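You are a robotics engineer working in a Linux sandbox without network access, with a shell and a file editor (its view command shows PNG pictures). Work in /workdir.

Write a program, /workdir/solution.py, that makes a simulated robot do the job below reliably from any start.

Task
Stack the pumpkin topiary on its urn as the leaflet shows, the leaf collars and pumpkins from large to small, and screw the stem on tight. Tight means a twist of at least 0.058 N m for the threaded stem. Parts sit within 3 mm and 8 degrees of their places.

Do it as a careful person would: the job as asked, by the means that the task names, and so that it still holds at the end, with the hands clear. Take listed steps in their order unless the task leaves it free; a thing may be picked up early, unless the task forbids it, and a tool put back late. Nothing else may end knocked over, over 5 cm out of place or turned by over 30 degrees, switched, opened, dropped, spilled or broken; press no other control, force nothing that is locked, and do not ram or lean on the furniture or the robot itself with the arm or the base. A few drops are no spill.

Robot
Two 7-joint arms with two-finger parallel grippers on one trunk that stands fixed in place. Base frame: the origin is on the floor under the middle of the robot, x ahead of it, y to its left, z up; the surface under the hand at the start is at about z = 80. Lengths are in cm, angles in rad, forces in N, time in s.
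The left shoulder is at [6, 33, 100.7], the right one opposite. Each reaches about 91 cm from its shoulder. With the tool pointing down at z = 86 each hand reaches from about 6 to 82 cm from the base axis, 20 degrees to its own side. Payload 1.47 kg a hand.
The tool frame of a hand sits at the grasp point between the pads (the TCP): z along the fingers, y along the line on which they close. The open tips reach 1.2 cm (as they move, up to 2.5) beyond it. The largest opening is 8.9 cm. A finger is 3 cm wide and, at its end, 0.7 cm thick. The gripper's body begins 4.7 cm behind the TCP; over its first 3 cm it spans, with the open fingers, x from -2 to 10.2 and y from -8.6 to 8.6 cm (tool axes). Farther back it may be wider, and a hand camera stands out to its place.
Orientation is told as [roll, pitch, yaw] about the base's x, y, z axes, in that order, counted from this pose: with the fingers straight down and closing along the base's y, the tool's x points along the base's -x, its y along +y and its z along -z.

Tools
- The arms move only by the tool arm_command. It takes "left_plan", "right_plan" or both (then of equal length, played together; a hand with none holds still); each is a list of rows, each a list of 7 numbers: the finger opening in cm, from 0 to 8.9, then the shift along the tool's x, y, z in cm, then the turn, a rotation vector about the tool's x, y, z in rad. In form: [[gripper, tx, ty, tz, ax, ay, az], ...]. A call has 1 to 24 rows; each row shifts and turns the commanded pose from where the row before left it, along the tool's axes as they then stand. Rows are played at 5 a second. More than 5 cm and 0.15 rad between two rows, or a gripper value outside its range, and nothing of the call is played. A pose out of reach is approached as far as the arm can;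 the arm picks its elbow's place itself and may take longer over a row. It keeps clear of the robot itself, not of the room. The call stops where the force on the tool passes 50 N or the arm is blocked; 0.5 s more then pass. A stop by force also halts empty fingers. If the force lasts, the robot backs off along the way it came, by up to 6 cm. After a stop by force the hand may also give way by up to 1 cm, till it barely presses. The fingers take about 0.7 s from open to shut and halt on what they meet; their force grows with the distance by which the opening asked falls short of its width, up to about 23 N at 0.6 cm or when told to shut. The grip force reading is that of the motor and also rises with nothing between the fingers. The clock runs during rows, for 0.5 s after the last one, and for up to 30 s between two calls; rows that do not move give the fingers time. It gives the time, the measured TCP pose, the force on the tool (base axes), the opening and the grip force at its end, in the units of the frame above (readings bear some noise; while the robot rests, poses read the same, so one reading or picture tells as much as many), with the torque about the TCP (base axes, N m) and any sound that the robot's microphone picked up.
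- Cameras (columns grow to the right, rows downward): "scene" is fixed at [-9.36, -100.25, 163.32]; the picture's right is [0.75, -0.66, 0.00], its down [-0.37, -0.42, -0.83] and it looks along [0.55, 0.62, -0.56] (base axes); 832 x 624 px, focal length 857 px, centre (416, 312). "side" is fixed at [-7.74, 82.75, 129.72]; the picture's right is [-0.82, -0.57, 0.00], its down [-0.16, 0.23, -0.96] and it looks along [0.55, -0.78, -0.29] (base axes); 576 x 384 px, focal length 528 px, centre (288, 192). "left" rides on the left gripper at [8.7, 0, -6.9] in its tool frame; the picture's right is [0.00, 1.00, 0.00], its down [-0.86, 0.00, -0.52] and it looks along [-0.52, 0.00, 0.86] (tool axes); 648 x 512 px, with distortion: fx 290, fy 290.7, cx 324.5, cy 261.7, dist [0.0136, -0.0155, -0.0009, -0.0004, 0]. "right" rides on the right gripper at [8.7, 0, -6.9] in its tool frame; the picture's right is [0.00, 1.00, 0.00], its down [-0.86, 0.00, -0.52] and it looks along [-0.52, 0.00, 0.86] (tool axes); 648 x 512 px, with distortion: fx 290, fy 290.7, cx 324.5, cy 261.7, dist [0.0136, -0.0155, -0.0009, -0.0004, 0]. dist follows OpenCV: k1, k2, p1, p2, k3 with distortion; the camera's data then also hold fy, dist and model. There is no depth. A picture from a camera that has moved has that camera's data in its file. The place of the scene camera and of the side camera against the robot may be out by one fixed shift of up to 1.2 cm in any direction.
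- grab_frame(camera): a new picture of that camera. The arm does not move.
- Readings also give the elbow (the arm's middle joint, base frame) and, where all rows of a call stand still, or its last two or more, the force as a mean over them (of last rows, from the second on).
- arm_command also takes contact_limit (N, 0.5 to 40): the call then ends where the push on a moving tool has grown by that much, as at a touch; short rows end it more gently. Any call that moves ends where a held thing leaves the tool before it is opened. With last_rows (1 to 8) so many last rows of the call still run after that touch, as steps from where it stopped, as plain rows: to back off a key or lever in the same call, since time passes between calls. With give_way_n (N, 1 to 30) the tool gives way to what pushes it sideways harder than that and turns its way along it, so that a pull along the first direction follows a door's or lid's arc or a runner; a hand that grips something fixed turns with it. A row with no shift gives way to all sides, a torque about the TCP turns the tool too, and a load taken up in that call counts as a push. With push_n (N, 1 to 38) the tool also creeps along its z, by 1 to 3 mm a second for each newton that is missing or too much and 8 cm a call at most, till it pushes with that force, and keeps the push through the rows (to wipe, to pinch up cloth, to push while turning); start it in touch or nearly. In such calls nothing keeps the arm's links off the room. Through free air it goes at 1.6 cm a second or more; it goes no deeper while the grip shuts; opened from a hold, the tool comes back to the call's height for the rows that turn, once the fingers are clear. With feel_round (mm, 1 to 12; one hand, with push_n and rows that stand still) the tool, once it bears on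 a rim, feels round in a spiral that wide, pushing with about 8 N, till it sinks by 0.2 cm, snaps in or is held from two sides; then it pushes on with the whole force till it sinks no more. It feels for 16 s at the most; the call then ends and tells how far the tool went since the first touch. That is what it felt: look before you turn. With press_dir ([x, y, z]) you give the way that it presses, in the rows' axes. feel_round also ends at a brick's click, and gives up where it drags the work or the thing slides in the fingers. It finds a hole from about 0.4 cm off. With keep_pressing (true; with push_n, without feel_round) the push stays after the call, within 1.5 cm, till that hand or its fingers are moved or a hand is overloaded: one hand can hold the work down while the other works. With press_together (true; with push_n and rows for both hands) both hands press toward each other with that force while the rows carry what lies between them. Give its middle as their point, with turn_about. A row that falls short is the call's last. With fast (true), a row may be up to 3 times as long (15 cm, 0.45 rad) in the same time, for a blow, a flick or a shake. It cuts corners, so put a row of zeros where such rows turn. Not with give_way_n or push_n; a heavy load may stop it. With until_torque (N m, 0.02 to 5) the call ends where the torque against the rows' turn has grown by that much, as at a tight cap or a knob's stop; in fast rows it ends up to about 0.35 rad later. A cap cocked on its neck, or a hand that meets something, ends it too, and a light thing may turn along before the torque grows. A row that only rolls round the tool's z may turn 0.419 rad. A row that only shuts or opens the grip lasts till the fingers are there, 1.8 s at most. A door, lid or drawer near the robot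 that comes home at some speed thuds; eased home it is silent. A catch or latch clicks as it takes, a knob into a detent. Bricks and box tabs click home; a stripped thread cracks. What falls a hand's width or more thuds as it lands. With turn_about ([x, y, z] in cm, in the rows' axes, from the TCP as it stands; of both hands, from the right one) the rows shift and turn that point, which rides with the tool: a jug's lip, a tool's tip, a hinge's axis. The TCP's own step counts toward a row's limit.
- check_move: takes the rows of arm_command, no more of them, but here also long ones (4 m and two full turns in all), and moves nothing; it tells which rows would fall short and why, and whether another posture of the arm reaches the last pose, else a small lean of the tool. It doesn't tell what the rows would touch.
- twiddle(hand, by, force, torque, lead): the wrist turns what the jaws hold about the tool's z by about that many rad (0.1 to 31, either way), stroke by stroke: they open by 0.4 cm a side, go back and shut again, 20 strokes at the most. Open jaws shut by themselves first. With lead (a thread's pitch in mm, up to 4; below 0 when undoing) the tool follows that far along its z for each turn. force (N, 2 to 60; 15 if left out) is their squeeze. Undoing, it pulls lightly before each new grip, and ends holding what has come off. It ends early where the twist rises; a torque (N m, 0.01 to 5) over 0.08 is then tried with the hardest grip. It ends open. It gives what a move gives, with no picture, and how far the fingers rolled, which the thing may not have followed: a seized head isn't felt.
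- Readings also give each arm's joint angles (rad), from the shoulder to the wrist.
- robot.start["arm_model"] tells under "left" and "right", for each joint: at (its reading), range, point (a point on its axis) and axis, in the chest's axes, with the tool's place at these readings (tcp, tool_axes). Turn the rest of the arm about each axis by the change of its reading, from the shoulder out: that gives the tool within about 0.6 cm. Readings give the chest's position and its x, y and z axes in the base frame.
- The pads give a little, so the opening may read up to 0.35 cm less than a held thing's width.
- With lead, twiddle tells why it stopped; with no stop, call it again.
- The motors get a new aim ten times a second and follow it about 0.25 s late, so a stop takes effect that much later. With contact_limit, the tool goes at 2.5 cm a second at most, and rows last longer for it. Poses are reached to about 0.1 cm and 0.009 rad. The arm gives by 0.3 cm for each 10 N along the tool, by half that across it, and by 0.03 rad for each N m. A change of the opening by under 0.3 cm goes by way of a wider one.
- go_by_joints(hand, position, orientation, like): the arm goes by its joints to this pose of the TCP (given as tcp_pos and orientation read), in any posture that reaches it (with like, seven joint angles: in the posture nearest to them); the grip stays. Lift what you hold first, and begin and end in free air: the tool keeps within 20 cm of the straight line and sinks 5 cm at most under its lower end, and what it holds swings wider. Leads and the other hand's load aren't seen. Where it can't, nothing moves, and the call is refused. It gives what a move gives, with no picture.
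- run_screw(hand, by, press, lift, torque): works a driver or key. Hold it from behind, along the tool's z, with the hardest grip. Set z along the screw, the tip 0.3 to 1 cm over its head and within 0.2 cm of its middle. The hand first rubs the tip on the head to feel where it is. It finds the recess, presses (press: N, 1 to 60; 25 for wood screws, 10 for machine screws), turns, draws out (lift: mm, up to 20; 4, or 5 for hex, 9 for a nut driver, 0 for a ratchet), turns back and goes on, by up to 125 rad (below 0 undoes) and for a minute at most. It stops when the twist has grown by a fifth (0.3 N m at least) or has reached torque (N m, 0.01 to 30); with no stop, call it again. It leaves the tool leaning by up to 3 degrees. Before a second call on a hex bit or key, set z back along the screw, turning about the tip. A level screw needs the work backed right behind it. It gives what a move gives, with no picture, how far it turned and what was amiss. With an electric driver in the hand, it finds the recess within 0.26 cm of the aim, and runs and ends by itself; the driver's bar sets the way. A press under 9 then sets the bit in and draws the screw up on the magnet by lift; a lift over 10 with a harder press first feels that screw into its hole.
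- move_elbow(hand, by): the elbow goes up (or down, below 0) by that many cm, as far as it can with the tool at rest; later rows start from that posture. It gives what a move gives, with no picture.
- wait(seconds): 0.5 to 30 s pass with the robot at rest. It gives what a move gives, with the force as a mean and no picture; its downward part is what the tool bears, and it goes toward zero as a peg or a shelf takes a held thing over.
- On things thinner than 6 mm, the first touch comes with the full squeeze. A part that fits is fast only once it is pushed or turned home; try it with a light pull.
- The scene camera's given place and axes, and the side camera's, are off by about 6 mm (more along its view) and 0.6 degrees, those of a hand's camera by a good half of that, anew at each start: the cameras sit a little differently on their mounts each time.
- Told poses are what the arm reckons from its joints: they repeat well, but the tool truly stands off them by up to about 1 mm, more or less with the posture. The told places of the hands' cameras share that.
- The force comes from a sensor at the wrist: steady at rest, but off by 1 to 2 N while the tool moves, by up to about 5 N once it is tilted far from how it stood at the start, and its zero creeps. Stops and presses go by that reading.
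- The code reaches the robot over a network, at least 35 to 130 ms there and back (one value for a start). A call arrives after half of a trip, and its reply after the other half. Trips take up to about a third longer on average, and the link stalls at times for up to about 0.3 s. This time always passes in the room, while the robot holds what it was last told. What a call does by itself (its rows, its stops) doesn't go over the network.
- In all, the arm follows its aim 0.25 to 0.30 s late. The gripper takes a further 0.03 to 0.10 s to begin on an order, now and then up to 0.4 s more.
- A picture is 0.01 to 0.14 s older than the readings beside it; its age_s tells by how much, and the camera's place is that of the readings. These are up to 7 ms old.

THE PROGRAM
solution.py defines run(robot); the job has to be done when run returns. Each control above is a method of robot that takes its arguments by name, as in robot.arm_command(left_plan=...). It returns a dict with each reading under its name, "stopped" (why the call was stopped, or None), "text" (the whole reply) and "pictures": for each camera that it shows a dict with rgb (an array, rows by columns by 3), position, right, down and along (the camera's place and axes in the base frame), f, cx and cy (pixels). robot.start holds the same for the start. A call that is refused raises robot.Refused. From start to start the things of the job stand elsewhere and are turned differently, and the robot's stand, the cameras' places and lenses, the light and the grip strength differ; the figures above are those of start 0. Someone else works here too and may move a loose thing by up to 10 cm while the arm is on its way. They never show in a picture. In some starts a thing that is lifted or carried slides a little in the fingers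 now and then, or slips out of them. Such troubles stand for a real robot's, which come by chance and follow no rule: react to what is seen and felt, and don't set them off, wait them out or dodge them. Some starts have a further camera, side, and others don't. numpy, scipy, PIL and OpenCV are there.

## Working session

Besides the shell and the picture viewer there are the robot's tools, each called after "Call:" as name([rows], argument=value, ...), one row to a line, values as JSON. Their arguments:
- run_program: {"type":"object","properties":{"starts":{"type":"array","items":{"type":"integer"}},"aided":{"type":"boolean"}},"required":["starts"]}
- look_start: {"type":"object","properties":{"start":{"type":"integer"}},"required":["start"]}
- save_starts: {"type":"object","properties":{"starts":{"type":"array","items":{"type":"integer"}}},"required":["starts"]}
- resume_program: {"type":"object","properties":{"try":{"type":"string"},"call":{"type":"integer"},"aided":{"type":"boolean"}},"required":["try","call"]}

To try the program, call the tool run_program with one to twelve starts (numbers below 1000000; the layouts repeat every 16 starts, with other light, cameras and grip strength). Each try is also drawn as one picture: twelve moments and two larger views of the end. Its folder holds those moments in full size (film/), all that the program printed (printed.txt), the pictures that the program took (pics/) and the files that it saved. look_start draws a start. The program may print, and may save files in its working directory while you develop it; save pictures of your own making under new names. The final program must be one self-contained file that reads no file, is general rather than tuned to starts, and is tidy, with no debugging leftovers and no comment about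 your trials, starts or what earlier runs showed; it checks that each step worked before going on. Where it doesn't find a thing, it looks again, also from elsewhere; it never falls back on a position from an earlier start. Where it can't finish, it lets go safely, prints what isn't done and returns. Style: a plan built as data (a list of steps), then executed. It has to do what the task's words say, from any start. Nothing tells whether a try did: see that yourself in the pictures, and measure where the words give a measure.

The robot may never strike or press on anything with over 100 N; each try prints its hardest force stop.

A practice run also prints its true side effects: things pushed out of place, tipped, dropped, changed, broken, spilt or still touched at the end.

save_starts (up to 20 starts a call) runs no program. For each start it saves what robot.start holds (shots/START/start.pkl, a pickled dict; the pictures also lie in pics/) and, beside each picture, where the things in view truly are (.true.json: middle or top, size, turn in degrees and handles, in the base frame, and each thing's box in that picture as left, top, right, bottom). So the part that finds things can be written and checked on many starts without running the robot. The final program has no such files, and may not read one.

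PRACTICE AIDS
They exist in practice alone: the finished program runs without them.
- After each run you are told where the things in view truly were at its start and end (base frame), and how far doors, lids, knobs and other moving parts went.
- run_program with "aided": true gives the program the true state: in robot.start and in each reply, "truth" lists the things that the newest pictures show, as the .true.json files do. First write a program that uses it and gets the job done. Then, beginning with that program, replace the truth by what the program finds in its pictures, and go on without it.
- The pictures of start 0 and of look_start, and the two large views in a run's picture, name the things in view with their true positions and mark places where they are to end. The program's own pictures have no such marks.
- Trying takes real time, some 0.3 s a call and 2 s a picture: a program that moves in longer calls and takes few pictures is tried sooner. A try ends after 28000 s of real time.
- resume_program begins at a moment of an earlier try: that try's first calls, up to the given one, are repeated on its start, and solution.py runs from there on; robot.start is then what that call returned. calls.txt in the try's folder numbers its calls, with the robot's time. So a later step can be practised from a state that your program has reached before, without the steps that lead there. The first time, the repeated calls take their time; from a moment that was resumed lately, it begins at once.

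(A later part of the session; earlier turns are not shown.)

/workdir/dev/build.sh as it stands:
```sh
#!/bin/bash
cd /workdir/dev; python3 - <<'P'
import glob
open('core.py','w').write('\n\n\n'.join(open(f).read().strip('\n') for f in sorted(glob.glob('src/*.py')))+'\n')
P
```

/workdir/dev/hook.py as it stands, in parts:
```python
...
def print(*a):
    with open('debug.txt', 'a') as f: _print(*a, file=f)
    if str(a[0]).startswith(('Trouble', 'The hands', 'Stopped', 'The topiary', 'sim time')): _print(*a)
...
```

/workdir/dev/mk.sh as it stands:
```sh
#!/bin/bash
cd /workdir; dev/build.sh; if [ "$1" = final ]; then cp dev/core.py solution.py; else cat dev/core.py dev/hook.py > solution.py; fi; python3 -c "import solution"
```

Call:
run_program(starts=[235,237,238,239,1003,1012,1026,1039,1045,1050,1064,1078])

```text
start 235: the program ran to its end; ended at 1005 s after 556 calls; force stops 0; side effects: none; picture: runs/066_start235/film.png
truly, at the start (base frame, cm): topiary urn middle [63.0, -13.1, 91.5], turned -137.0 degrees; leaf collar middle [66.2, -54.1, 81.2], turned 53.0 degrees; large topiary pumpkin middle [49.2, 14.2, 82.4], turned 53.0 degrees; leaf collar middle [71.2, -34.4, 81.7], turned 84.0 degrees; middle-sized topiary pumpkin middle [51.3, -6.9, 81.9], turned -85.0 degrees; leaf collar middle [50.0, -20.1, 80.8], turned 57.0 degrees; small topiary pumpkin middle [62.0, -23.9, 81.6], turned 91.0 degrees; threaded stem middle [61.9, -44.7, 82.6], turned -70.0 degrees; topiary pumpkin board middle [61.9, 8.4, 80.4], turned -88.0 degrees; mini pumpkin middle [56.7, 28.0, 83.6], turned 118.0 degrees; mini pumpkin middle [63.0, 29.5, 83.6], turned -5.0 degrees; wooden crate middle [60.0, 36.0, 85.5], turned 0.0 degrees; tall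 foam gourd middle [62.0, 36.7, 87.5], turned -76.0 degrees
truly, at the end (base frame, cm): topiary urn middle [63.0, -13.1, 91.5], turned -138.0 degrees; leaf collar middle [62.9, -13.2, 86.8], turned 87.0 degrees; large topiary pumpkin middle [63.0, -13.2, 89.8], turned -46.0 degrees; leaf collar middle [63.0, -13.1, 92.8], turned 97.0 degrees; middle-sized topiary pumpkin middle [63.0, -13.1, 95.5], turned -53.0 degrees; leaf collar middle [63.1, -13.1, 98.2], turned 69.0 degrees; small topiary pumpkin middle [63.1, -13.1, 100.6], turned 103.0 degrees; threaded stem middle [63.0, -13.1, 103.9], turned -53.0 degrees; tall foam gourd middle [62.0, 36.7, 87.5], turned -76.0 degrees; wooden crate middle [60.0, 36.0, 85.5], turned 0.0 degrees; mini pumpkin middle [56.7, 28.0, 83.6], turned 118.0 degrees
truly, parts that move: lantern door turns from 0 (shut) to 120 (open) degrees: 0 at the start, 0 to 0 on the way, 0 at the end; middle bench drawer slides from 0 (shut) to 360 (open) mm: 0 at the start, 0 to 0 on the way, 0 at the end; right bench drawer slides from 0 (shut) to 360 (open) mm: 0 at the start, 0 to 0 on the way, 0 at the end; left bench drawer slides from 0 (shut) to 360 (open) mm: 0 at the start, 0 to 0 on the way, 0 at the end
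The topiary is stacked, and its stem held a twist of 0.11 N m.

start 237: the program ran to its end; ended at 1030 s after 581 calls; force stops 0; side effects: none; picture: runs/066_start237/film.png
truly, at the start (base frame, cm): topiary urn middle [46.8, -4.8, 91.5], turned 83.0 degrees; leaf collar middle [51.9, -45.0, 81.2], turned -28.0 degrees; large topiary pumpkin middle [44.0, 23.8, 82.6], turned 97.0 degrees; leaf collar middle [66.2, -9.3, 80.8], turned -13.0 degrees; middle-sized topiary pumpkin middle [76.3, 18.7, 81.9], turned 54.0 degrees; leaf collar middle [45.6, -24.5, 81.4], turned 44.0 degrees; small topiary pumpkin middle [55.0, 2.1, 81.6], turned 170.0 degrees; threaded stem middle [63.5, 1.4, 81.7], turned -115.0 degrees; mini pumpkin middle [51.7, 38.0, 83.6], turned 118.0 degrees; topiary pumpkin board middle [56.0, 17.6, 80.4], turned -87.0 degrees; mini pumpkin middle [58.0, 39.5, 83.6], turned -5.0 degrees; wooden crate middle [55.0, 46.0, 85.5], turned 0.0 degrees; tall foam gourd middle [57.0, 46.7, 87.5], turned -76.0 degrees; middle bench drawer middle [40.7, -9.0, 66.9], slid to 0.0 (shut 0.0, open 36.0); topiary collar board middle [58.8, -30.6, 80.4], turned -87.0 degrees; mini pumpkin middle [72.7, 38.0, 83.6], turned -47.0 degrees
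truly, at the end (base frame, cm): topiary urn middle [46.8, -4.8, 91.5], turned 82.0 degrees; leaf collar middle [46.9, -4.7, 86.8], turned -26.0 degrees; large topiary pumpkin middle [46.8, -4.8, 89.8], turned 19.0 degrees; leaf collar middle [46.9, -4.8, 92.8], turned 16.0 degrees; middle-sized topiary pumpkin middle [46.9, -4.8, 95.5], turned -8.0 degrees; leaf collar middle [46.9, -4.8, 98.2], turned 61.0 degrees; small topiary pumpkin middle [46.9, -4.8, 100.6], turned -179.0 degrees; threaded stem middle [46.8, -4.8, 103.9], turned -157.0 degrees; tall foam gourd middle [57.0, 46.7, 87.5], turned -76.0 degrees; wooden crate middle [55.0, 46.0, 85.5], turned 0.0 degrees; fabric maple leaf middle [51.0, -54.3, 80.0], its own corners [[55.1, -52.9, 80.0], [47.4, -51.8, 80.0], [46.3, -56.1, 80.0], [54.8, -57.4, 80.0]], 100% lying open
truly, parts that move: middle bench drawer slides from 0 (shut) to 360 (open) mm: 0 at the start, 0 to 0 on the way, 0 at the end; lantern door turns from 0 (shut) to 120 (open) degrees: 0 at the start, 0 to 0 on the way, 0 at the end
The topiary is stacked, and its stem held a twist of 0.13 N m.

start 238: the program ran to its end; ended at 1131 s after 601 calls; force stops 0; side effects: none; picture: runs/066_start238/film.png
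truly, at the start (base frame, cm): topiary urn middle [62.7, -7.8, 91.5], turned -159.0 degrees; leaf collar middle [71.7, -40.4, 81.5], turned -12.0 degrees; large topiary pumpkin middle [49.7, 1.8, 83.1], turned -132.0 degrees; leaf collar middle [49.8, -26.9, 81.7], turned -52.0 degrees; middle-sized topiary pumpkin middle [64.1, 19.2, 82.8], turned -168.0 degrees; leaf collar middle [49.6, -42.6, 81.4], turned -11.0 degrees; small topiary pumpkin middle [64.7, -1.7, 81.6], turned 93.0 degrees; threaded stem middle [47.5, -8.9, 81.7], turned -76.0 degrees; topiary pumpkin board middle [55.5, 12.0, 80.4], turned -79.0 degrees; mini pumpkin middle [51.7, 38.0, 83.6], turned 118.0 degrees; topiary collar board middle [59.3, -29.3, 80.4], turned -89.0 degrees; mini pumpkin middle [58.0, 39.5, 83.6], turned -5.0 degrees
truly, at the end (base frame, cm): topiary urn middle [62.7, -7.4, 91.5], turned -164.0 degrees; leaf collar middle [62.8, -7.3, 86.8], turned 43.0 degrees; large topiary pumpkin middle [62.6, -7.3, 89.8], turned -137.0 degrees; leaf collar middle [62.8, -7.4, 92.8], turned -28.0 degrees; middle-sized topiary pumpkin middle [62.8, -7.4, 95.5], turned 140.0 degrees; leaf collar middle [62.8, -7.4, 98.2], turned -5.0 degrees; small topiary pumpkin middle [62.8, -7.4, 100.6], turned 153.0 degrees; threaded stem middle [62.7, -7.4, 103.9], turned -116.0 degrees; mini pumpkin middle [51.7, 38.0, 83.6], turned 118.0 degrees; tall foam gourd middle [57.0, 46.7, 87.5], turned -76.0 degrees; wooden crate middle [55.0, 46.0, 85.5], turned 0.0 degrees; mini pumpkin middle [58.0, 39.5, 83.6], turned -5.0 degrees; fabric maple leaf middle [51.5, -51.3, 80.0], its own corners [[55.6, -49.9, 80.0], [47.8, -48.9, 80.0], [46.9, -53.3, 80.0], [55.4, -54.4, 80.0]], 100% lying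 open
truly, parts that move: lantern door turns from 0 (shut) to 120 (open) degrees: 0 at the start, 0 to 0 on the way, 0 at the end; middle bench drawer slides from 0 (shut) to 360 (open) mm: 0 at the start, 0 to 0 on the way, 0 at the end; right bench drawer slides from 0 (shut) to 360 (open) mm: 0 at the start, 0 to 0 on the way, 0 at the end
The topiary is stacked, and its stem held a twist of 0.09 N m.

start 239: the program ran to its end; ended at 1061 s after 613 calls; force stops 0; side effects: none; picture: runs/066_start239/film.png
truly, at the start (base frame, cm): topiary urn middle [59.4, -0.1, 91.5], turned -80.0 degrees; leaf collar middle [60.0, -35.0, 81.7], turned 95.0 degrees; large topiary pumpkin middle [56.0, 22.9, 83.1], turned 15.0 degrees; leaf collar middle [51.0, -13.8, 81.6], turned -174.0 degrees; middle-sized topiary pumpkin middle [59.4, 9.8, 82.3], turned -173.0 degrees; leaf collar middle [47.2, -38.7, 81.5], turned 14.0 degrees; small topiary pumpkin middle [64.6, -9.7, 81.6], turned -8.0 degrees; threaded stem middle [47.3, -1.4, 81.7], turned -84.0 degrees; topiary pumpkin board middle [55.7, 20.4, 80.4], turned -74.0 degrees; topiary collar board middle [57.2, -27.0, 80.4], turned -96.0 degrees; mini pumpkin middle [51.7, 43.0, 83.6], turned 118.0 degrees
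truly, at the end (base frame, cm): topiary urn middle [59.3, -0.1, 91.5], turned -81.0 degrees; leaf collar middle [59.3, 0.0, 86.8], turned 138.0 degrees; large topiary pumpkin middle [59.3, 0.0, 89.8], turned -17.0 degrees; leaf collar middle [59.3, -0.1, 92.8], turned -169.0 degrees; middle-sized topiary pumpkin middle [59.4, -0.1, 95.5], turned 25.0 degrees; leaf collar middle [59.4, -0.1, 98.2], turned 43.0 degrees; small topiary pumpkin middle [59.4, 0.0, 100.6], turned -14.0 degrees; threaded stem middle [59.3, -0.1, 103.9], turned -78.0 degrees; mini pumpkin middle [51.7, 43.0, 83.6], turned 118.0 degrees; tall foam gourd middle [57.0, 51.7, 87.5], turned -76.0 degrees; wooden crate middle [55.0, 51.0, 85.5], turned 0.0 degrees; fabric maple leaf middle [51.5, -46.3, 80.0], its own corners [[55.6, -44.9, 80.0], [47.8, -43.9, 80.0], [46.9, -48.3, 80.0], [55.4, -49.4, 80.0]], 100% lying open
truly, parts that move: lantern door turns from 0 (shut) to 120 (open) degrees: 0 at the start, 0 to 0 on the way, 0 at the end; middle bench drawer slides from 0 (shut) to 360 (open) mm: 0 at the start, 0 to 0 on the way, 0 at the end; right bench drawer slides from 0 (shut) to 360 (open) mm: 0 at the start, 0 to 0 on the way, 0 at the end; left bench drawer slides from 0 (shut) to 360 (open) mm: 0 at the start, 0 to 0 on the way, 0 at the end
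Trouble with the small leaf collar: the small leaf collar is not in the fingers
The topiary is stacked, and its stem held a twist of 0.07 N m.

start 1003: the program ran to its end; ended at 1075 s after 571 calls; force stops 0; side effects: none; picture: runs/066_start1003/film.png
truly, at the start (base frame, cm): topiary urn middle [63.0, -13.1, 91.5], turned -137.0 degrees; leaf collar middle [66.2, -54.1, 81.2], turned 53.0 degrees; large topiary pumpkin middle [49.2, 14.2, 82.4], turned 53.0 degrees; leaf collar middle [71.2, -34.4, 81.7], turned 84.0 degrees; middle-sized topiary pumpkin middle [51.3, -6.9, 81.9], turned -85.0 degrees; leaf collar middle [50.0, -20.1, 80.8], turned 57.0 degrees; small topiary pumpkin middle [62.0, -23.9, 81.6], turned 91.0 degrees; threaded stem middle [61.9, -44.7, 82.6], turned -70.0 degrees; topiary pumpkin board middle [61.9, 8.4, 80.4], turned -88.0 degrees; mini pumpkin middle [56.7, 28.0, 83.6], turned 118.0 degrees
truly, at the end (base frame, cm): topiary urn middle [63.8, -12.5, 91.5], turned 170.0 degrees; leaf collar middle [63.8, -12.6, 86.8], turned 22.0 degrees; large topiary pumpkin middle [63.8, -12.6, 89.8], turned 85.0 degrees; leaf collar middle [63.8, -12.6, 92.8], turned 45.0 degrees; middle-sized topiary pumpkin middle [63.8, -12.6, 95.5], turned -109.0 degrees; leaf collar middle [63.8, -12.6, 98.2], turned 19.0 degrees; small topiary pumpkin middle [63.8, -12.6, 100.6], turned 54.0 degrees; threaded stem middle [63.8, -12.5, 103.9], turned -89.0 degrees; wooden crate middle [60.0, 36.0, 85.5], turned 0.0 degrees; tall foam gourd middle [62.0, 36.7, 87.5], turned -76.0 degrees; mini pumpkin middle [56.7, 28.0, 83.6], turned 118.0 degrees
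truly, parts that move: lantern door turns from 0 (shut) to 120 (open) degrees: 0 at the start, 0 to 0 on the way, 0 at the end; middle bench drawer slides from 0 (shut) to 360 (open) mm: 0 at the start, 0 to 0 on the way, 0 at the end; right bench drawer slides from 0 (shut) to 360 (open) mm: 0 at the start, 0 to 0 on the way, 0 at the end; left bench drawer slides from 0 (shut) to 360 (open) mm: 0 at the start, 0 to 0 on the way, 0 at the end
The topiary is stacked, and its stem held a twist of 0.07 N m.

start 1012: the program ran to its end; ended at 1001 s after 571 calls; force stops 0; side effects: none; picture: runs/066_start1012/film.png
truly, at the start (base frame, cm): topiary urn middle [56.9, -15.9, 91.5], turned 88.0 degrees; leaf collar middle [59.1, -33.4, 81.7], turned -59.0 degrees; large topiary pumpkin middle [44.8, -2.8, 82.2], turned -175.0 degrees; leaf collar middle [46.6, -30.0, 81.5], turned -69.0 degrees; middle-sized topiary pumpkin middle [71.8, 12.7, 82.3], turned -122.0 degrees; leaf collar middle [53.6, -54.1, 81.7], turned -101.0 degrees; small topiary pumpkin middle [46.5, -19.9, 81.6], turned -143.0 degrees; threaded stem middle [68.5, -18.8, 81.7], turned 117.0 degrees; mini pumpkin middle [51.7, 28.0, 83.6], turned 118.0 degrees; topiary collar board middle [55.4, -42.8, 80.4], turned -90.0 degrees; topiary pumpkin board middle [60.5, 8.0, 80.4], turned -88.0 degrees; mini pumpkin middle [58.0, 29.5, 83.6], turned -5.0 degrees; middle bench drawer middle [40.7, -19.0, 66.9], slid to 0.0 (shut 0.0, open 36.0); wooden crate middle [55.0, 36.0, 85.5], turned 0.0 degrees; tall foam gourd middle [57.0, 36.7, 87.5], turned -76.0 degrees
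truly, at the end (base frame, cm): topiary urn middle [56.9, -15.9, 91.5], turned 87.0 degrees; leaf collar middle [56.8, -15.9, 86.8], turned -19.0 degrees; large topiary pumpkin middle [56.9, -15.8, 89.8], turned 155.0 degrees; leaf collar middle [56.8, -15.9, 92.8], turned -50.0 degrees; middle-sized topiary pumpkin middle [56.8, -15.9, 95.5], turned -141.0 degrees; leaf collar middle [56.8, -15.9, 98.2], turned -17.0 degrees; small topiary pumpkin middle [56.8, -15.9, 100.6], turned -144.0 degrees; threaded stem middle [56.9, -15.9, 103.9], turned 67.0 degrees; topiary collar board middle [55.4, -42.8, 80.4], turned -90.0 degrees; fabric maple leaf middle [51.5, -61.3, 80.0], its own corners [[55.6, -59.9, 80.0], [47.8, -58.9, 80.0], [46.9, -63.3, 80.0], [55.4, -64.4, 80.0]], 100% lying open
truly, parts that move: middle bench drawer slides from 0 (shut) to 360 (open) mm: 0 at the start, 0 to 0 on the way, 0 at the end; lantern door turns from 0 (shut) to 120 (open) degrees: 0 at the start, 0 to 0 on the way, 0 at the end; left bench drawer slides from 0 (shut) to 360 (open) mm: 0 at the start, 0 to 0 on the way, 0 at the end
Trouble with the large leaf collar: the large leaf collar is not in the fingers
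The topiary is stacked, and its stem held a twist of 0.08 N m.

start 1026: the program ran to its end; ended at 1132 s after 616 calls; force stops 0; side effects: none; picture: runs/066_start1026/film.png
truly, at the start (base frame, cm): topiary urn middle [54.9, -14.8, 91.5], turned -149.0 degrees; leaf collar middle [65.8, -53.2, 81.5], turned 140.0 degrees; large topiary pumpkin middle [69.5, -4.2, 82.7], turned -4.0 degrees; leaf collar middle [55.6, -32.1, 81.7], turned 12.0 degrees; middle-sized topiary pumpkin middle [81.8, 15.2, 81.9], turned 176.0 degrees; leaf collar middle [52.8, -54.3, 81.5], turned 76.0 degrees; small topiary pumpkin middle [62.5, 13.4, 82.5], turned 97.0 degrees; threaded stem middle [52.8, -0.8, 80.9], turned -90.0 degrees; mini pumpkin middle [56.7, 28.0, 83.6], turned 118.0 degrees; mini pumpkin middle [63.0, 29.5, 83.6], turned -5.0 degrees; wooden crate middle [60.0, 36.0, 85.5], turned 0.0 degrees; tall foam gourd middle [62.0, 36.7, 87.5], turned -76.0 degrees
truly, at the end (base frame, cm): topiary urn middle [55.0, -14.8, 91.5], turned -149.0 degrees; leaf collar middle [54.9, -14.8, 86.8], turned 161.0 degrees; large topiary pumpkin middle [55.0, -14.9, 89.8], turned -53.0 degrees; leaf collar middle [55.0, -14.9, 92.8], turned 41.0 degrees; middle-sized topiary pumpkin middle [55.0, -14.8, 95.5], turned 143.0 degrees; leaf collar middle [54.9, -14.9, 98.2], turned 44.0 degrees; small topiary pumpkin middle [54.9, -14.9, 100.6], turned 78.0 degrees; threaded stem middle [55.0, -14.8, 103.9], turned -5.0 degrees
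truly, parts that move: middle bench drawer slides from 0 (shut) to 360 (open) mm: 0 at the start, 0 to 0 on the way, 0 at the end; lantern door turns from 0 (shut) to 120 (open) degrees: 0 at the start, 0 to 0 on the way, 0 at the end; left bench drawer slides from 0 (shut) to 360 (open) mm: 0 at the start, 0 to 0 on the way, 0 at the end
The topiary is stacked, and its stem held a twist of 0.14 N m.

start 1039: the program ran to its end; ended at 1053 s after 603 calls; force stops 0; side effects: none; picture: runs/066_start1039/film.png
truly, at the start (base frame, cm): topiary urn middle [59.4, -0.1, 91.5], turned -80.0 degrees; leaf collar middle [60.0, -35.0, 81.7], turned 95.0 degrees; large topiary pumpkin middle [56.0, 22.9, 83.1], turned 15.0 degrees; leaf collar middle [51.0, -13.8, 81.6], turned -174.0 degrees; middle-sized topiary pumpkin middle [59.4, 9.8, 82.3], turned -173.0 degrees; leaf collar middle [47.2, -38.7, 81.5], turned 14.0 degrees; small topiary pumpkin middle [64.6, -9.7, 81.6], turned -8.0 degrees; threaded stem middle [47.3, -1.4, 81.7], turned -84.0 degrees; topiary pumpkin board middle [55.7, 20.4, 80.4], turned -74.0 degrees; topiary collar board middle [57.2, -27.0, 80.4], turned -96.0 degrees
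truly, at the end (base frame, cm): topiary urn middle [59.4, -0.1, 91.5], turned -80.0 degrees; leaf collar middle [59.4, -0.1, 86.8], turned 133.0 degrees; large topiary pumpkin middle [59.4, -0.1, 89.8], turned -16.0 degrees; leaf collar middle [59.3, -0.1, 92.8], turned 175.0 degrees; middle-sized topiary pumpkin middle [59.4, -0.1, 95.5], turned 14.0 degrees; leaf collar middle [59.4, -0.1, 98.2], turned 27.0 degrees; small topiary pumpkin middle [59.4, -0.1, 100.6], turned -11.0 degrees; threaded stem middle [59.4, -0.1, 103.9], turned -67.0 degrees; tall foam gourd middle [57.0, 51.7, 87.5], turned -76.0 degrees; wooden crate middle [55.0, 51.0, 85.5], turned 0.0 degrees; fabric maple leaf middle [51.5, -46.3, 80.0], its own corners [[55.6, -44.9, 80.0], [47.8, -43.9, 80.0], [46.9, -48.3, 80.0], [55.4, -49.4, 80.0]], 100% lying open
truly, parts that move: lantern door turns from 0 (shut) to 120 (open) degrees: 0 at the start, 0 to 0 on the way, 0 at the end; middle bench drawer slides from 0 (shut) to 360 (open) mm: 0 at the start, 0 to 0 on the way, 0 at the end; right bench drawer slides from 0 (shut) to 360 (open) mm: 0 at the start, 0 to 0 on the way, 0 at the end; left bench drawer slides from 0 (shut) to 360 (open) mm: 0 at the start, 0 to 0 on the way, 0 at the end
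Trouble with the middle leaf collar: the middle leaf collar is not in the fingers
The topiary is stacked, and its stem held a twist of 0.08 N m.

start 1045: the program ran to its end; ended at 959 s after 541 calls; force stops 0; side effects: none; picture: runs/066_start1045/film.png
truly, at the start (base frame, cm): topiary urn middle [48.5, -12.6, 91.5], turned 34.0 degrees; leaf collar middle [61.3, -50.7, 81.7], turned -22.0 degrees; large topiary pumpkin middle [47.8, 13.1, 83.1], turned -20.0 degrees; leaf collar middle [63.0, -21.9, 80.8], turned 9.0 degrees; middle-sized topiary pumpkin middle [66.3, -10.1, 81.9], turned -8.0 degrees; leaf collar middle [48.4, -42.3, 81.7], turned 97.0 degrees; small topiary pumpkin middle [44.2, -0.9, 82.1], turned 62.0 degrees; threaded stem middle [58.0, -41.3, 82.6], turned -12.0 degrees; mini pumpkin middle [51.7, 28.0, 83.6], turned 118.0 degrees; topiary pumpkin board middle [57.5, 6.8, 80.4], turned -81.0 degrees; mini pumpkin middle [58.0, 29.5, 83.6], turned -5.0 degrees; tall foam gourd middle [57.0, 36.7, 87.5], turned -76.0 degrees; wooden crate middle [55.0, 36.0, 85.5], turned 0.0 degrees
truly, at the end (base frame, cm): topiary urn middle [48.6, -12.6, 91.5], turned 33.0 degrees; leaf collar middle [48.6, -12.7, 86.8], turned 21.0 degrees; large topiary pumpkin middle [48.6, -12.7, 89.8], turned -61.0 degrees; leaf collar middle [48.5, -12.7, 92.8], turned 38.0 degrees; middle-sized topiary pumpkin middle [48.6, -12.6, 95.5], turned -29.0 degrees; leaf collar middle [48.6, -12.6, 98.2], turned 139.0 degrees; small topiary pumpkin middle [48.5, -12.6, 100.6], turned 98.0 degrees; threaded stem middle [48.6, -12.6, 103.9], turned 7.0 degrees; fabric maple leaf middle [51.5, -61.3, 80.0], its own corners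 [[55.6, -59.9, 80.0], [47.8, -58.9, 80.0], [46.9, -63.3, 80.0], [55.4, -64.4, 80.0]], 100% lying open; topiary collar board middle [58.7, -42.1, 80.4], turned -95.0 degrees
truly, parts that move: lantern door turns from 0 (shut) to 120 (open) degrees: 0 at the start, 0 to 0 on the way, 0 at the end; middle bench drawer slides from 0 (shut) to 360 (open) mm: 0 at the start, 0 to 0 on the way, 0 at the end; left bench drawer slides from 0 (shut) to 360 (open) mm: 0 at the start, 0 to 0 on the way, 0 at the end
Trouble with the middle pumpkin: the middle pumpkin is no longer there
The topiary is stacked, and its stem held a twist of 0.08 N m.

start 1050: the program ran to its end; ended at 1079 s after 638 calls; force stops 0; side effects: none; picture: runs/066_start1050/film.png
truly, at the start (base frame, cm): topiary urn middle [58.2, -16.8, 91.5], turned 64.0 degrees; leaf collar middle [65.3, -51.4, 81.7], turned 101.0 degrees; large topiary pumpkin middle [54.4, 14.1, 83.1], turned -152.0 degrees; leaf collar middle [44.8, -31.9, 81.4], turned -7.0 degrees; middle-sized topiary pumpkin middle [60.3, -2.4, 82.8], turned -107.0 degrees; leaf collar middle [44.8, -22.3, 80.8], turned 164.0 degrees; small topiary pumpkin middle [45.4, -4.3, 81.6], turned -132.0 degrees; threaded stem middle [47.6, -55.8, 80.9], turned 167.0 degrees; mini pumpkin middle [51.7, 28.0, 83.6], turned 118.0 degrees; topiary pumpkin board middle [60.7, 6.5, 80.4], turned -91.0 degrees; topiary collar board middle [57.7, -40.8, 80.4], turned -88.0 degrees; mini pumpkin middle [58.0, 29.5, 83.6], turned -5.0 degrees; wooden crate middle [55.0, 36.0, 85.5], turned 0.0 degrees; tall foam gourd middle [57.0, 36.7, 87.5], turned -76.0 degrees; middle bench drawer middle [40.7, -19.0, 66.9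], slid to 0.0 (shut 0.0, open 36.0)
truly, at the end (base frame, cm): topiary urn middle [58.2, -16.8, 91.5], turned 64.0 degrees; leaf collar middle [58.1, -16.7, 86.8], turned 128.0 degrees; large topiary pumpkin middle [58.1, -16.9, 89.8], turned 163.0 degrees; leaf collar middle [58.1, -16.8, 92.8], turned 176.0 degrees; middle-sized topiary pumpkin middle [58.1, -16.8, 95.5], turned 28.0 degrees; leaf collar middle [58.2, -16.8, 98.2], turned 162.0 degrees; small topiary pumpkin middle [58.1, -16.8, 100.6], turned -165.0 degrees; threaded stem middle [58.2, -16.8, 103.9], turned 12.0 degrees; tall foam gourd middle [57.0, 36.7, 87.5], turned -76.0 degrees; wooden crate middle [55.0, 36.0, 85.5], turned 0.0 degrees; mini pumpkin middle [51.7, 28.0, 83.6], turned 118.0 degrees; topiary collar board middle [57.7, -40.8, 80.4], turned -88.0 degrees; fabric maple leaf middle [51.5, -61.3, 80.0], its own corners [[55.6, -59.9, 80.0], [47.8, -58.9, 80.0], [46.9, -63.3, 80.0], [55.4, -64.4, 80.0]], 100% lying open; mini pumpkin middle [58.0, 29.5, 83.6], turned -5.0 degrees
truly, parts that move: middle bench drawer slides from 0 (shut) to 360 (open) mm: 0 at the start, 0 to 0 on the way, 0 at the end; lantern door turns from 0 (shut) to 120 (open) degrees: 0 at the start, 0 to 0 on the way, 0 at the end; right bench drawer slides from 0 (shut) to 360 (open) mm: 0 at the start, 0 to 0 on the way, 0 at the end
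Trouble with the large pumpkin: the large pumpkin is no longer there
Trouble with the middle pumpkin: the right arm was stopped: stopped (right hand): the held thing left the tool; the commanded pose is now the measured one
The topiary is stacked, and its stem held a twist of 0.10 N m.

start 1064: the program ran to its end; ended at 979 s after 543 calls; force stops 0; side effects: none; picture: runs/066_start1064/film.png
truly, at the start (base frame, cm): topiary urn middle [63.9, -10.7, 91.5], turned -96.0 degrees; leaf collar middle [76.9, -36.4, 81.2], turned -123.0 degrees; large topiary pumpkin middle [51.0, -6.9, 82.2], turned 40.0 degrees; leaf collar middle [50.9, 4.0, 80.8], turned -6.0 degrees; middle-sized topiary pumpkin middle [72.7, 5.4, 82.8], turned -58.0 degrees; leaf collar middle [59.5, -30.9, 81.7], turned 106.0 degrees; small topiary pumpkin middle [65.5, 9.8, 82.5], turned -138.0 degrees; threaded stem middle [61.9, -44.4, 81.7], turned 179.0 degrees; mini pumpkin middle [56.7, 38.0, 83.6], turned 118.0 degrees; topiary pumpkin board middle [65.2, 15.2, 80.4], turned -96.0 degrees; mini pumpkin middle [63.0, 39.5, 83.6], turned -5.0 degrees; wooden crate middle [60.0, 46.0, 85.5], turned 0.0 degrees; tall foam gourd middle [62.0, 46.7, 87.5], turned -76.0 degrees; topiary collar board middle [64.0, -30.0, 80.4], turned -91.0 degrees; middle bench drawer middle [45.7, -9.0, 66.9], slid to 0.0 (shut 0.0, open 36.0)
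truly, at the end (base frame, cm): topiary urn middle [63.9, -10.7, 91.5], turned -97.0 degrees; leaf collar middle [63.8, -10.7, 86.8], turned 30.0 degrees; large topiary pumpkin middle [63.9, -10.6, 89.8], turned 9.0 degrees; leaf collar middle [63.8, -10.6, 92.8], turned -7.0 degrees; middle-sized topiary pumpkin middle [63.9, -10.6, 95.5], turned -75.0 degrees; leaf collar middle [63.9, -10.6, 98.2], turned 119.0 degrees; small topiary pumpkin middle [63.8, -10.6, 100.6], turned -142.0 degrees; threaded stem middle [63.9, -10.7, 103.9], turned -164.0 degrees; mini pumpkin middle [56.7, 38.0, 83.6], turned 118.0 degrees; wooden crate middle [60.0, 46.0, 85.5], turned 0.0 degrees; tall foam gourd middle [62.0, 46.7, 87.5], turned -76.0 degrees
truly, parts that move: middle bench drawer slides from 0 (shut) to 360 (open) mm: 0 at the start, 0 to 0 on the way, 0 at the end; lantern door turns from 0 (shut) to 120 (open) degrees: 0 at the start, 0 to 0 on the way, 0 at the end
Trouble with the large leaf collar: the large leaf collar is not in the fingers
The topiary is stacked, and its stem held a twist of 0.10 N m.

start 1078: the program ran to its end; ended at 992 s after 535 calls; force stops 0; side effects: none; picture: runs/066_start1078/film.png
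truly, at the start (base frame, cm): topiary urn middle [65.8, -14.0, 91.5], turned -89.0 degrees; leaf collar middle [63.2, -52.0, 81.5], turned 49.0 degrees; large topiary pumpkin middle [54.8, -21.0, 82.2], turned -50.0 degrees; leaf collar middle [61.8, -35.8, 81.7], turned -22.0 degrees; middle-sized topiary pumpkin middle [58.3, 10.6, 82.8], turned 12.0 degrees; leaf collar middle [46.8, -53.6, 81.1], turned -143.0 degrees; small topiary pumpkin middle [45.2, -6.4, 81.6], turned -41.0 degrees; threaded stem middle [51.2, -38.9, 82.6], turned 169.0 degrees; mini pumpkin middle [51.7, 28.0, 83.6], turned 118.0 degrees; topiary pumpkin board middle [59.2, 4.2, 80.4], turned -101.0 degrees; mini pumpkin middle [58.0, 29.5, 83.6], turned -5.0 degrees; wooden crate middle [55.0, 36.0, 85.5], turned 0.0 degrees; tall foam gourd middle [57.0, 36.7, 87.5], turned -76.0 degrees
truly, at the end (base frame, cm): topiary urn middle [65.9, -13.9, 91.5], turned -90.0 degrees; leaf collar middle [65.9, -13.9, 86.8], turned 80.0 degrees; large topiary pumpkin middle [65.9, -13.8, 89.8], turned -71.0 degrees; leaf collar middle [65.9, -13.9, 92.8], turned -8.0 degrees; middle-sized topiary pumpkin middle [65.9, -13.9, 95.5], turned -5.0 degrees; leaf collar middle [65.8, -14.0, 98.2], turned -112.0 degrees; small topiary pumpkin middle [65.8, -13.9, 100.6], turned -91.0 degrees; threaded stem middle [65.9, -13.9, 103.9], turned 175.0 degrees; tall foam gourd middle [57.0, 36.7, 87.5], turned -76.0 degrees; wooden crate middle [55.0, 36.0, 85.5], turned 0.0 degrees; mini pumpkin middle [51.7, 28.0, 83.6], turned 118.0 degrees; mini pumpkin middle [58.0, 29.5, 83.6], turned -5.0 degrees
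truly, parts that move: lantern door turns from 0 (shut) to 120 (open) degrees: 0 at the start, 0 to 0 on the way, 0 at the end; middle bench drawer slides from 0 (shut) to 360 (open) mm: 0 at the start, 0 to 0 on the way, 0 at the end; right bench drawer slides from 0 (shut) to 360 (open) mm: 0 at the start, 0 to 0 on the way, 0 at the end
The topiary is stacked, and its stem held a twist of 0.11 N m.
```

```bash
cd /workdir; for s in 065_start224 066_start239 066_start1003 066_start1012; do python3 - $s <<'EOF'
import sys
L=[l.split() for l in open(f'/workdir/runs/{sys.argv[1]}/calls.txt') if l[0].isdigit()]
t=[float(l[1]) for l in L]; k=[l[3][:2] for l in L]
# last long run of arm_command
runs=[];i=0
while i<len(k):
    j=i
    while j<len(k) and k[j]=='ar': j+=1
    if j-i>60: runs.append((i,j))
    i=j+1
for i,j in runs: print(sys.argv[1],i,j,j-i,' '.join(f'{t[n]-t[n-1]:.1f}' for n in range(i+140,j)))
EOF
done; dev/mk.sh
```

```text
065_start224 362 524 162 1.0 2.8 1.1 2.3 1.0 2.8 1.0 2.3 0.8 1.3 2.2 1.4 0.9 0.8 1.1 2.2 1.4 0.9 1.4 1.2 1.0 2.3
066_start239 413 602 189 1.1 2.8 1.0 2.4 1.2 2.8 1.0 2.2 0.8 1.0 2.2 1.8 0.8 0.8 1.0 2.2 1.4 0.8 0.8 0.9 2.2 1.4 0.8 2.3 0.8 1.0 2.2 1.4 0.8 0.8 1.1 2.2 1.4 0.8 0.8 1.0 2.2 1.4 0.8 2.2 0.7 1.4 2.2 1.4 0.8 0.8 1.2 1.0 2.7
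066_start1003 388 562 174 2.3 1.3 2.9 1.1 2.2 1.1 2.8 1.1 2.3 0.8 1.1 2.3 1.8 0.9 0.9 1.1 2.2 2.1 0.8 0.9 1.2 2.3 2.0 0.9 2.2 0.9 1.1 2.3 1.5 0.9 1.4 1.4 1.1 2.5
066_start1012 399 561 162 1.4 2.8 1.0 2.2 1.0 2.8 1.1 2.2 0.8 1.0 2.2 1.4 0.8 0.8 1.0 2.3 1.4 0.8 1.4 1.0 1.0 2.3
```

Call:
run_program(starts=[1003,239], aided=true)

```text
start 1003: the program ran to its end; ended at 1055 s after 577 calls; force stops 0; side effects: none; picture: runs/067_start1003/film.png
truly, at the start (base frame, cm): topiary urn middle [63.0, -13.1, 91.5], turned -137.0 degrees; leaf collar middle [66.2, -54.1, 81.2], turned 53.0 degrees; large topiary pumpkin middle [49.2, 14.2, 82.4], turned 53.0 degrees; leaf collar middle [71.2, -34.4, 81.7], turned 84.0 degrees; middle-sized topiary pumpkin middle [51.3, -6.9, 81.9], turned -85.0 degrees; leaf collar middle [50.0, -20.1, 80.8], turned 57.0 degrees; small topiary pumpkin middle [62.0, -23.9, 81.6], turned 91.0 degrees; threaded stem middle [61.9, -44.7, 82.6], turned -70.0 degrees; topiary pumpkin board middle [61.9, 8.4, 80.4], turned -88.0 degrees; mini pumpkin middle [56.7, 28.0, 83.6], turned 118.0 degrees
truly, at the end (base frame, cm): topiary urn middle [63.1, -13.1, 91.5], turned -137.0 degrees; leaf collar middle [63.1, -13.1, 86.8], turned 85.0 degrees; large topiary pumpkin middle [63.1, -13.1, 89.8], turned -47.0 degrees; leaf collar middle [63.1, -13.1, 92.8], turned 113.0 degrees; middle-sized topiary pumpkin middle [63.1, -13.1, 95.5], turned -101.0 degrees; leaf collar middle [63.1, -13.1, 98.2], turned 55.0 degrees; small topiary pumpkin middle [63.1, -13.2, 100.6], turned 103.0 degrees; threaded stem middle [63.1, -13.1, 103.9], turned -31.0 degrees; tall foam gourd middle [62.0, 36.7, 87.5], turned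 -76.0 degrees; wooden crate middle [60.0, 36.0, 85.5], turned 0.0 degrees; mini pumpkin middle [56.7, 28.0, 83.6], turned 118.0 degrees
truly, parts that move: middle bench drawer slides from 0 (shut) to 360 (open) mm: 0 at the start, 0 to 0 on the way, 0 at the end; lantern door turns from 0 (shut) to 120 (open) degrees: 0 at the start, 0 to 0 on the way, 0 at the end; right bench drawer slides from 0 (shut) to 360 (open) mm: 0 at the start, 0 to 0 on the way, 0 at the end; left bench drawer slides from 0 (shut) to 360 (open) mm: 0 at the start, 0 to 0 on the way, 0 at the end
The topiary is stacked, and its stem held a twist of 0.16 N m.
sim time 1055.3 calls 577 pics 96 cpu 64

start 239: the program ran to its end; ended at 1013 s after 585 calls; force stops 0; side effects: none; picture: runs/067_start239/film.png
truly, at the start (base frame, cm): topiary urn middle [59.4, -0.1, 91.5], turned -80.0 degrees; leaf collar middle [60.0, -35.0, 81.7], turned 95.0 degrees; large topiary pumpkin middle [56.0, 22.9, 83.1], turned 15.0 degrees; leaf collar middle [51.0, -13.8, 81.6], turned -174.0 degrees; middle-sized topiary pumpkin middle [59.4, 9.8, 82.3], turned -173.0 degrees; leaf collar middle [47.2, -38.7, 81.5], turned 14.0 degrees; small topiary pumpkin middle [64.6, -9.7, 81.6], turned -8.0 degrees; threaded stem middle [47.3, -1.4, 81.7], turned -84.0 degrees; topiary pumpkin board middle [55.7, 20.4, 80.4], turned -74.0 degrees; topiary collar board middle [57.2, -27.0, 80.4], turned -96.0 degrees; mini pumpkin middle [51.7, 43.0, 83.6], turned 118.0 degrees
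truly, at the end (base frame, cm): topiary urn middle [59.3, 0.0, 91.5], turned -80.0 degrees; leaf collar middle [59.4, -0.1, 86.8], turned 139.0 degrees; large topiary pumpkin middle [59.4, 0.0, 89.8], turned -16.0 degrees; leaf collar middle [59.4, -0.1, 92.8], turned -169.0 degrees; middle-sized topiary pumpkin middle [59.3, 0.0, 95.5], turned 30.0 degrees; leaf collar middle [59.3, -0.1, 98.2], turned 30.0 degrees; small topiary pumpkin middle [59.3, -0.1, 100.6], turned 6.0 degrees; threaded stem middle [59.3, 0.0, 103.9], turned -74.0 degrees; mini pumpkin middle [51.7, 43.0, 83.6], turned 118.0 degrees; tall foam gourd middle [57.0, 51.7, 87.5], turned -76.0 degrees; wooden crate middle [55.0, 51.0, 85.5], turned 0.0 degrees; fabric maple leaf middle [51.5, -46.3, 80.0], its own corners [[55.6, -44.9, 80.0], [47.8, -43.9, 80.0], [46.9, -48.3, 80.0], [55.4, -49.4, 80.0]], 100% lying open
truly, parts that move: lantern door turns from 0 (shut) to 120 (open) degrees: 0 at the start, 0 to 0 on the way, 0 at the end; middle bench drawer slides from 0 (shut) to 360 (open) mm: 0 at the start, 0 to 0 on the way, 0 at the end; right bench drawer slides from 0 (shut) to 360 (open) mm: 0 at the start, 0 to 0 on the way, 0 at the end; left bench drawer slides from 0 (shut) to 360 (open) mm: 0 at the start, 0 to 0 on the way, 0 at the end
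The topiary is stacked, and its stem held a twist of 0.09 N m.
sim time 1013.4 calls 585 pics 89 cpu 65
```

```bash
cd /workdir && cp dev/final_v3.py solution.py; for s in 1003 239; do sed -n '/== stem/,$p' runs/067_start$s/debug.txt | grep -v carry | cut -c1-200; done
```

```text
== stem begins after call 380
  #388 measured stem [ 61.97 -44.77  82.6 ] tilt 0 fit 0.85 | err [ 0.07 -0.07 -0.  ] tilt 0
  threading_grasp right lean 0.0 cost 1.7+1.4 to [ 63.12 -13.1  110.3 ] 2.0s
    #391 shows take stem True 0.48/0.34 true off 0.1
    #397 HELD stem true-thought [-0.01  0.1  -0.01] in tool [-0.1   0.04  0.01] tilt 0 gap 1.6; urn true-thought [-0.02 -0.  ]
    #399 HELD stem true-thought [-0.05  0.02  0.04] in tool [-0.04  0.03 -0.04] tilt 0 gap 1.6; urn true-thought [-0.02 -0.  ]
    #399 shows approach_rod urn True 0.50/0.29 true off 0.0
    #402 thread arm_command  stop=stopped in row 8 (right hand): LIMIT was asked; the commande z=106.36 F=[-0.8 -0.9 -0.3] Tz=0.02 gap=1.6 []
    #406 swing 1 60 z 106.35 urn [63.1, -13.1] y-136 stem z 104.5 rel 292
    #543 swing 35 60 z 105.82 urn [63.1, -13.1] y-136 stem z 103.9 rel 177
    #548 swing 36 60 z 105.68 urn [63.1, -13.1] y-136 stem z 103.9 rel 237
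    #555 tug 37 twist 0.160 z 106.04 urn [63.1, -13.1] y-137 stem z 103.9 rel 253
    #561 tug 37 twist 0.050 z 106.04 urn [63.1, -13.1] y-137 stem z 103.9 rel 254
  #574 measured urn [ 63.16 -13.13  86.  ] tilt 0 fit 0.58 | err [ 0.06 -0.03 -5.5 ] tilt 0
    #574 shows sits stem True 0.76/0.37 true off 0.0
The topiary is stacked, and its stem held a twist of 0.16 N m.
sim time 1055.3 calls 577 pics 96 cpu 64
== stem begins after call 385
  #394 measured stem [47.24 -1.38 81.65] tilt 1 fit 0.82 | err [-0.06  0.02 -0.05] tilt 0
  threading_grasp right lean 0.3 cost 2.0+2.2 to [ 59.78  -1.83 110.43] 2.1s
    #397 shows take stem True 0.82/0.42 true off 0.1
    #403 HELD stem true-thought [-0.   -0.01  0.11] in tool [-0.02 -0.   -0.11] tilt 0 gap 1.56; urn true-thought [ 0.08 -0.01]
    #407 HELD stem true-thought [ 0.07 -0.06  0.06] in tool [ 0.06 -0.05 -0.08] tilt 0 gap 1.56; urn true-thought [ 0.08 -0.01]
    #407 shows approach_rod urn True 0.52/0.34 true off 0.1
    #410 thread arm_command  stop=stopped in row 8 (right hand): LIMIT was asked; the commande z=106.63 F=[-0.3  0.4 -0.4] Tz=-0.03 gap=1.56 []
    #414 swing 1 60 z 106.62 urn [59.4, -0.1] y-80 stem z 104.5 rel 36
    #551 swing 35 60 z 106.04 urn [59.3, -0.1] y-80 stem z 103.9 rel 280
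    #556 swing 36 60 z 106.03 urn [59.3, -0.1] y-80 stem z 103.9 rel 339
    #563 tug 37 twist 0.086 z 106.13 urn [59.3, 0.0] y-80 stem z 103.9 rel 353
    #569 tug 37 twist 0.035 z 106.12 urn [59.3, 0.0] y-80 stem z 103.9 rel 354
  #582 measured urn [59.3  -0.02 86.  ] tilt 0 fit 0.58 | err [-0.   -0.02 -5.5 ] tilt 0
    #582 shows sits stem True 0.71/0.31 true off 0.1
The topiary is stacked, and its stem held a twist of 0.09 N m.
sim time 1013.4 calls 585 pics 89 cpu 65
```

```bash
cd /workdir; cmp solution.py dev/final_v3.py && head -30 solution.py; grep -n -i "firm\|end_press\|SEATING\|open(\|pickle\|truth\|debug\|TODO\|start [0-9]" solution.py; grep -n "#" solution.py | grep -v "# -----"; python3 - <<'EOF'
import ast,re
s=open('/workdir/solution.py').read(); t=ast.parse(s)
names=[n.name for n in ast.walk(t) if isinstance(n,(ast.FunctionDef,ast.ClassDef))]+[x.id for n in t.body if isinstance(n,ast.Assign) for tg in n.targets for x in ast.walk(tg) if isinstance(x,ast.Name)]
print([n for n in set(names) if len(re.findall(r'\b'+n+r'\b',s))<2 and not n.startswith('__')], max(map(len,s.split('\n'))))
EOF
sed -n '/def turn_part/,/def grip/p' solution.py
```

```text
"""Stacks the pumpkin topiary on its urn and screws the stem on. Lengths are in cm, angles in rad."""
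import math
from dataclasses import dataclass
from functools import cached_property
from itertools import product

import cv2
import numpy as np
from scipy import ndimage
from scipy.optimize import least_squares
from scipy.spatial.transform import Rotation

HANDS = ("left", "right")
UP = np.array([0.0, 0.0, 1.0])
TABLE_Z = 80.0
BOARD_Z = 80.9
WIDE_OPEN = 8.9


class Trouble(Exception):
    """A step did not work out."""


class DeadEnd(Trouble):
    """Trouble that another attempt would not mend."""


# ---------------------------------------------------------------- geometry

def unit(v):
737:# Straight outline edges of the wide open finger at +y, in the tool frame. In the picture, their free side is the right.
788:# Mean and spread of (log brightness, log red/green, log green/blue), counted from the tone of the boards.
1188:# Leans of the tool against the part's axis. With the camera on the low side, the rod passes the gripper's body.
['run'] 120
    def turn_part(self, steps, **options):
        """Grips the part and turns it clockwise round the vertical. Tells whether its twist halted the hand."""
        self.grip(0)
        self.check_grip()
        down = self.pose.R.T @ -UP
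        rows = [[0, 0, 0, 0, *(step * down).tolist()] for step in steps]
        stopped = self.play(rows, turn_about=self.held.p.tolist(), **options)
        if stopped and "torque" not in stopped:
            raise Trouble(f"the {self.name} arm was stopped: {stopped}")
        return bool(stopped)

    def swing(self, angle):
        """Turns the part, gathering speed gently, unless it resists. Then opens, and gives the angle that is done."""
        before, steps = self.pose, np.minimum(np.arange(1, 12), 3)
        halted = self.turn_part(steps * angle / steps.sum(), until_torque=RESISTING_TWIST)
        self.grip(self.part.grip_width + SLACK_GRIP)
        return -turn_vector(self.pose.R @ before.R.T)[2] if halted else angle

    def tug(self, angle):
        """Turns the part a little, pressing it down so that what it sits on stays put. Then opens, and gives the twist
        that this takes off the wrist. The press leaves the arm's aim below the tool, so that is raised at the end."""
        self.turn_part([0, 0] + [angle / 6] * 6, push_n=STEADYING_PRESS, press_dir=(self.pose.R.T @ -UP).tolist())
        loaded = self.twist
        self.grip(self.part.grip_width + SLACK_GRIP)
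        twist = loaded - self.twist
        self.go(self.pose.shifted(0.1 * STEADYING_PRESS * UP))
        return twist

    def grip(self, gap):
```

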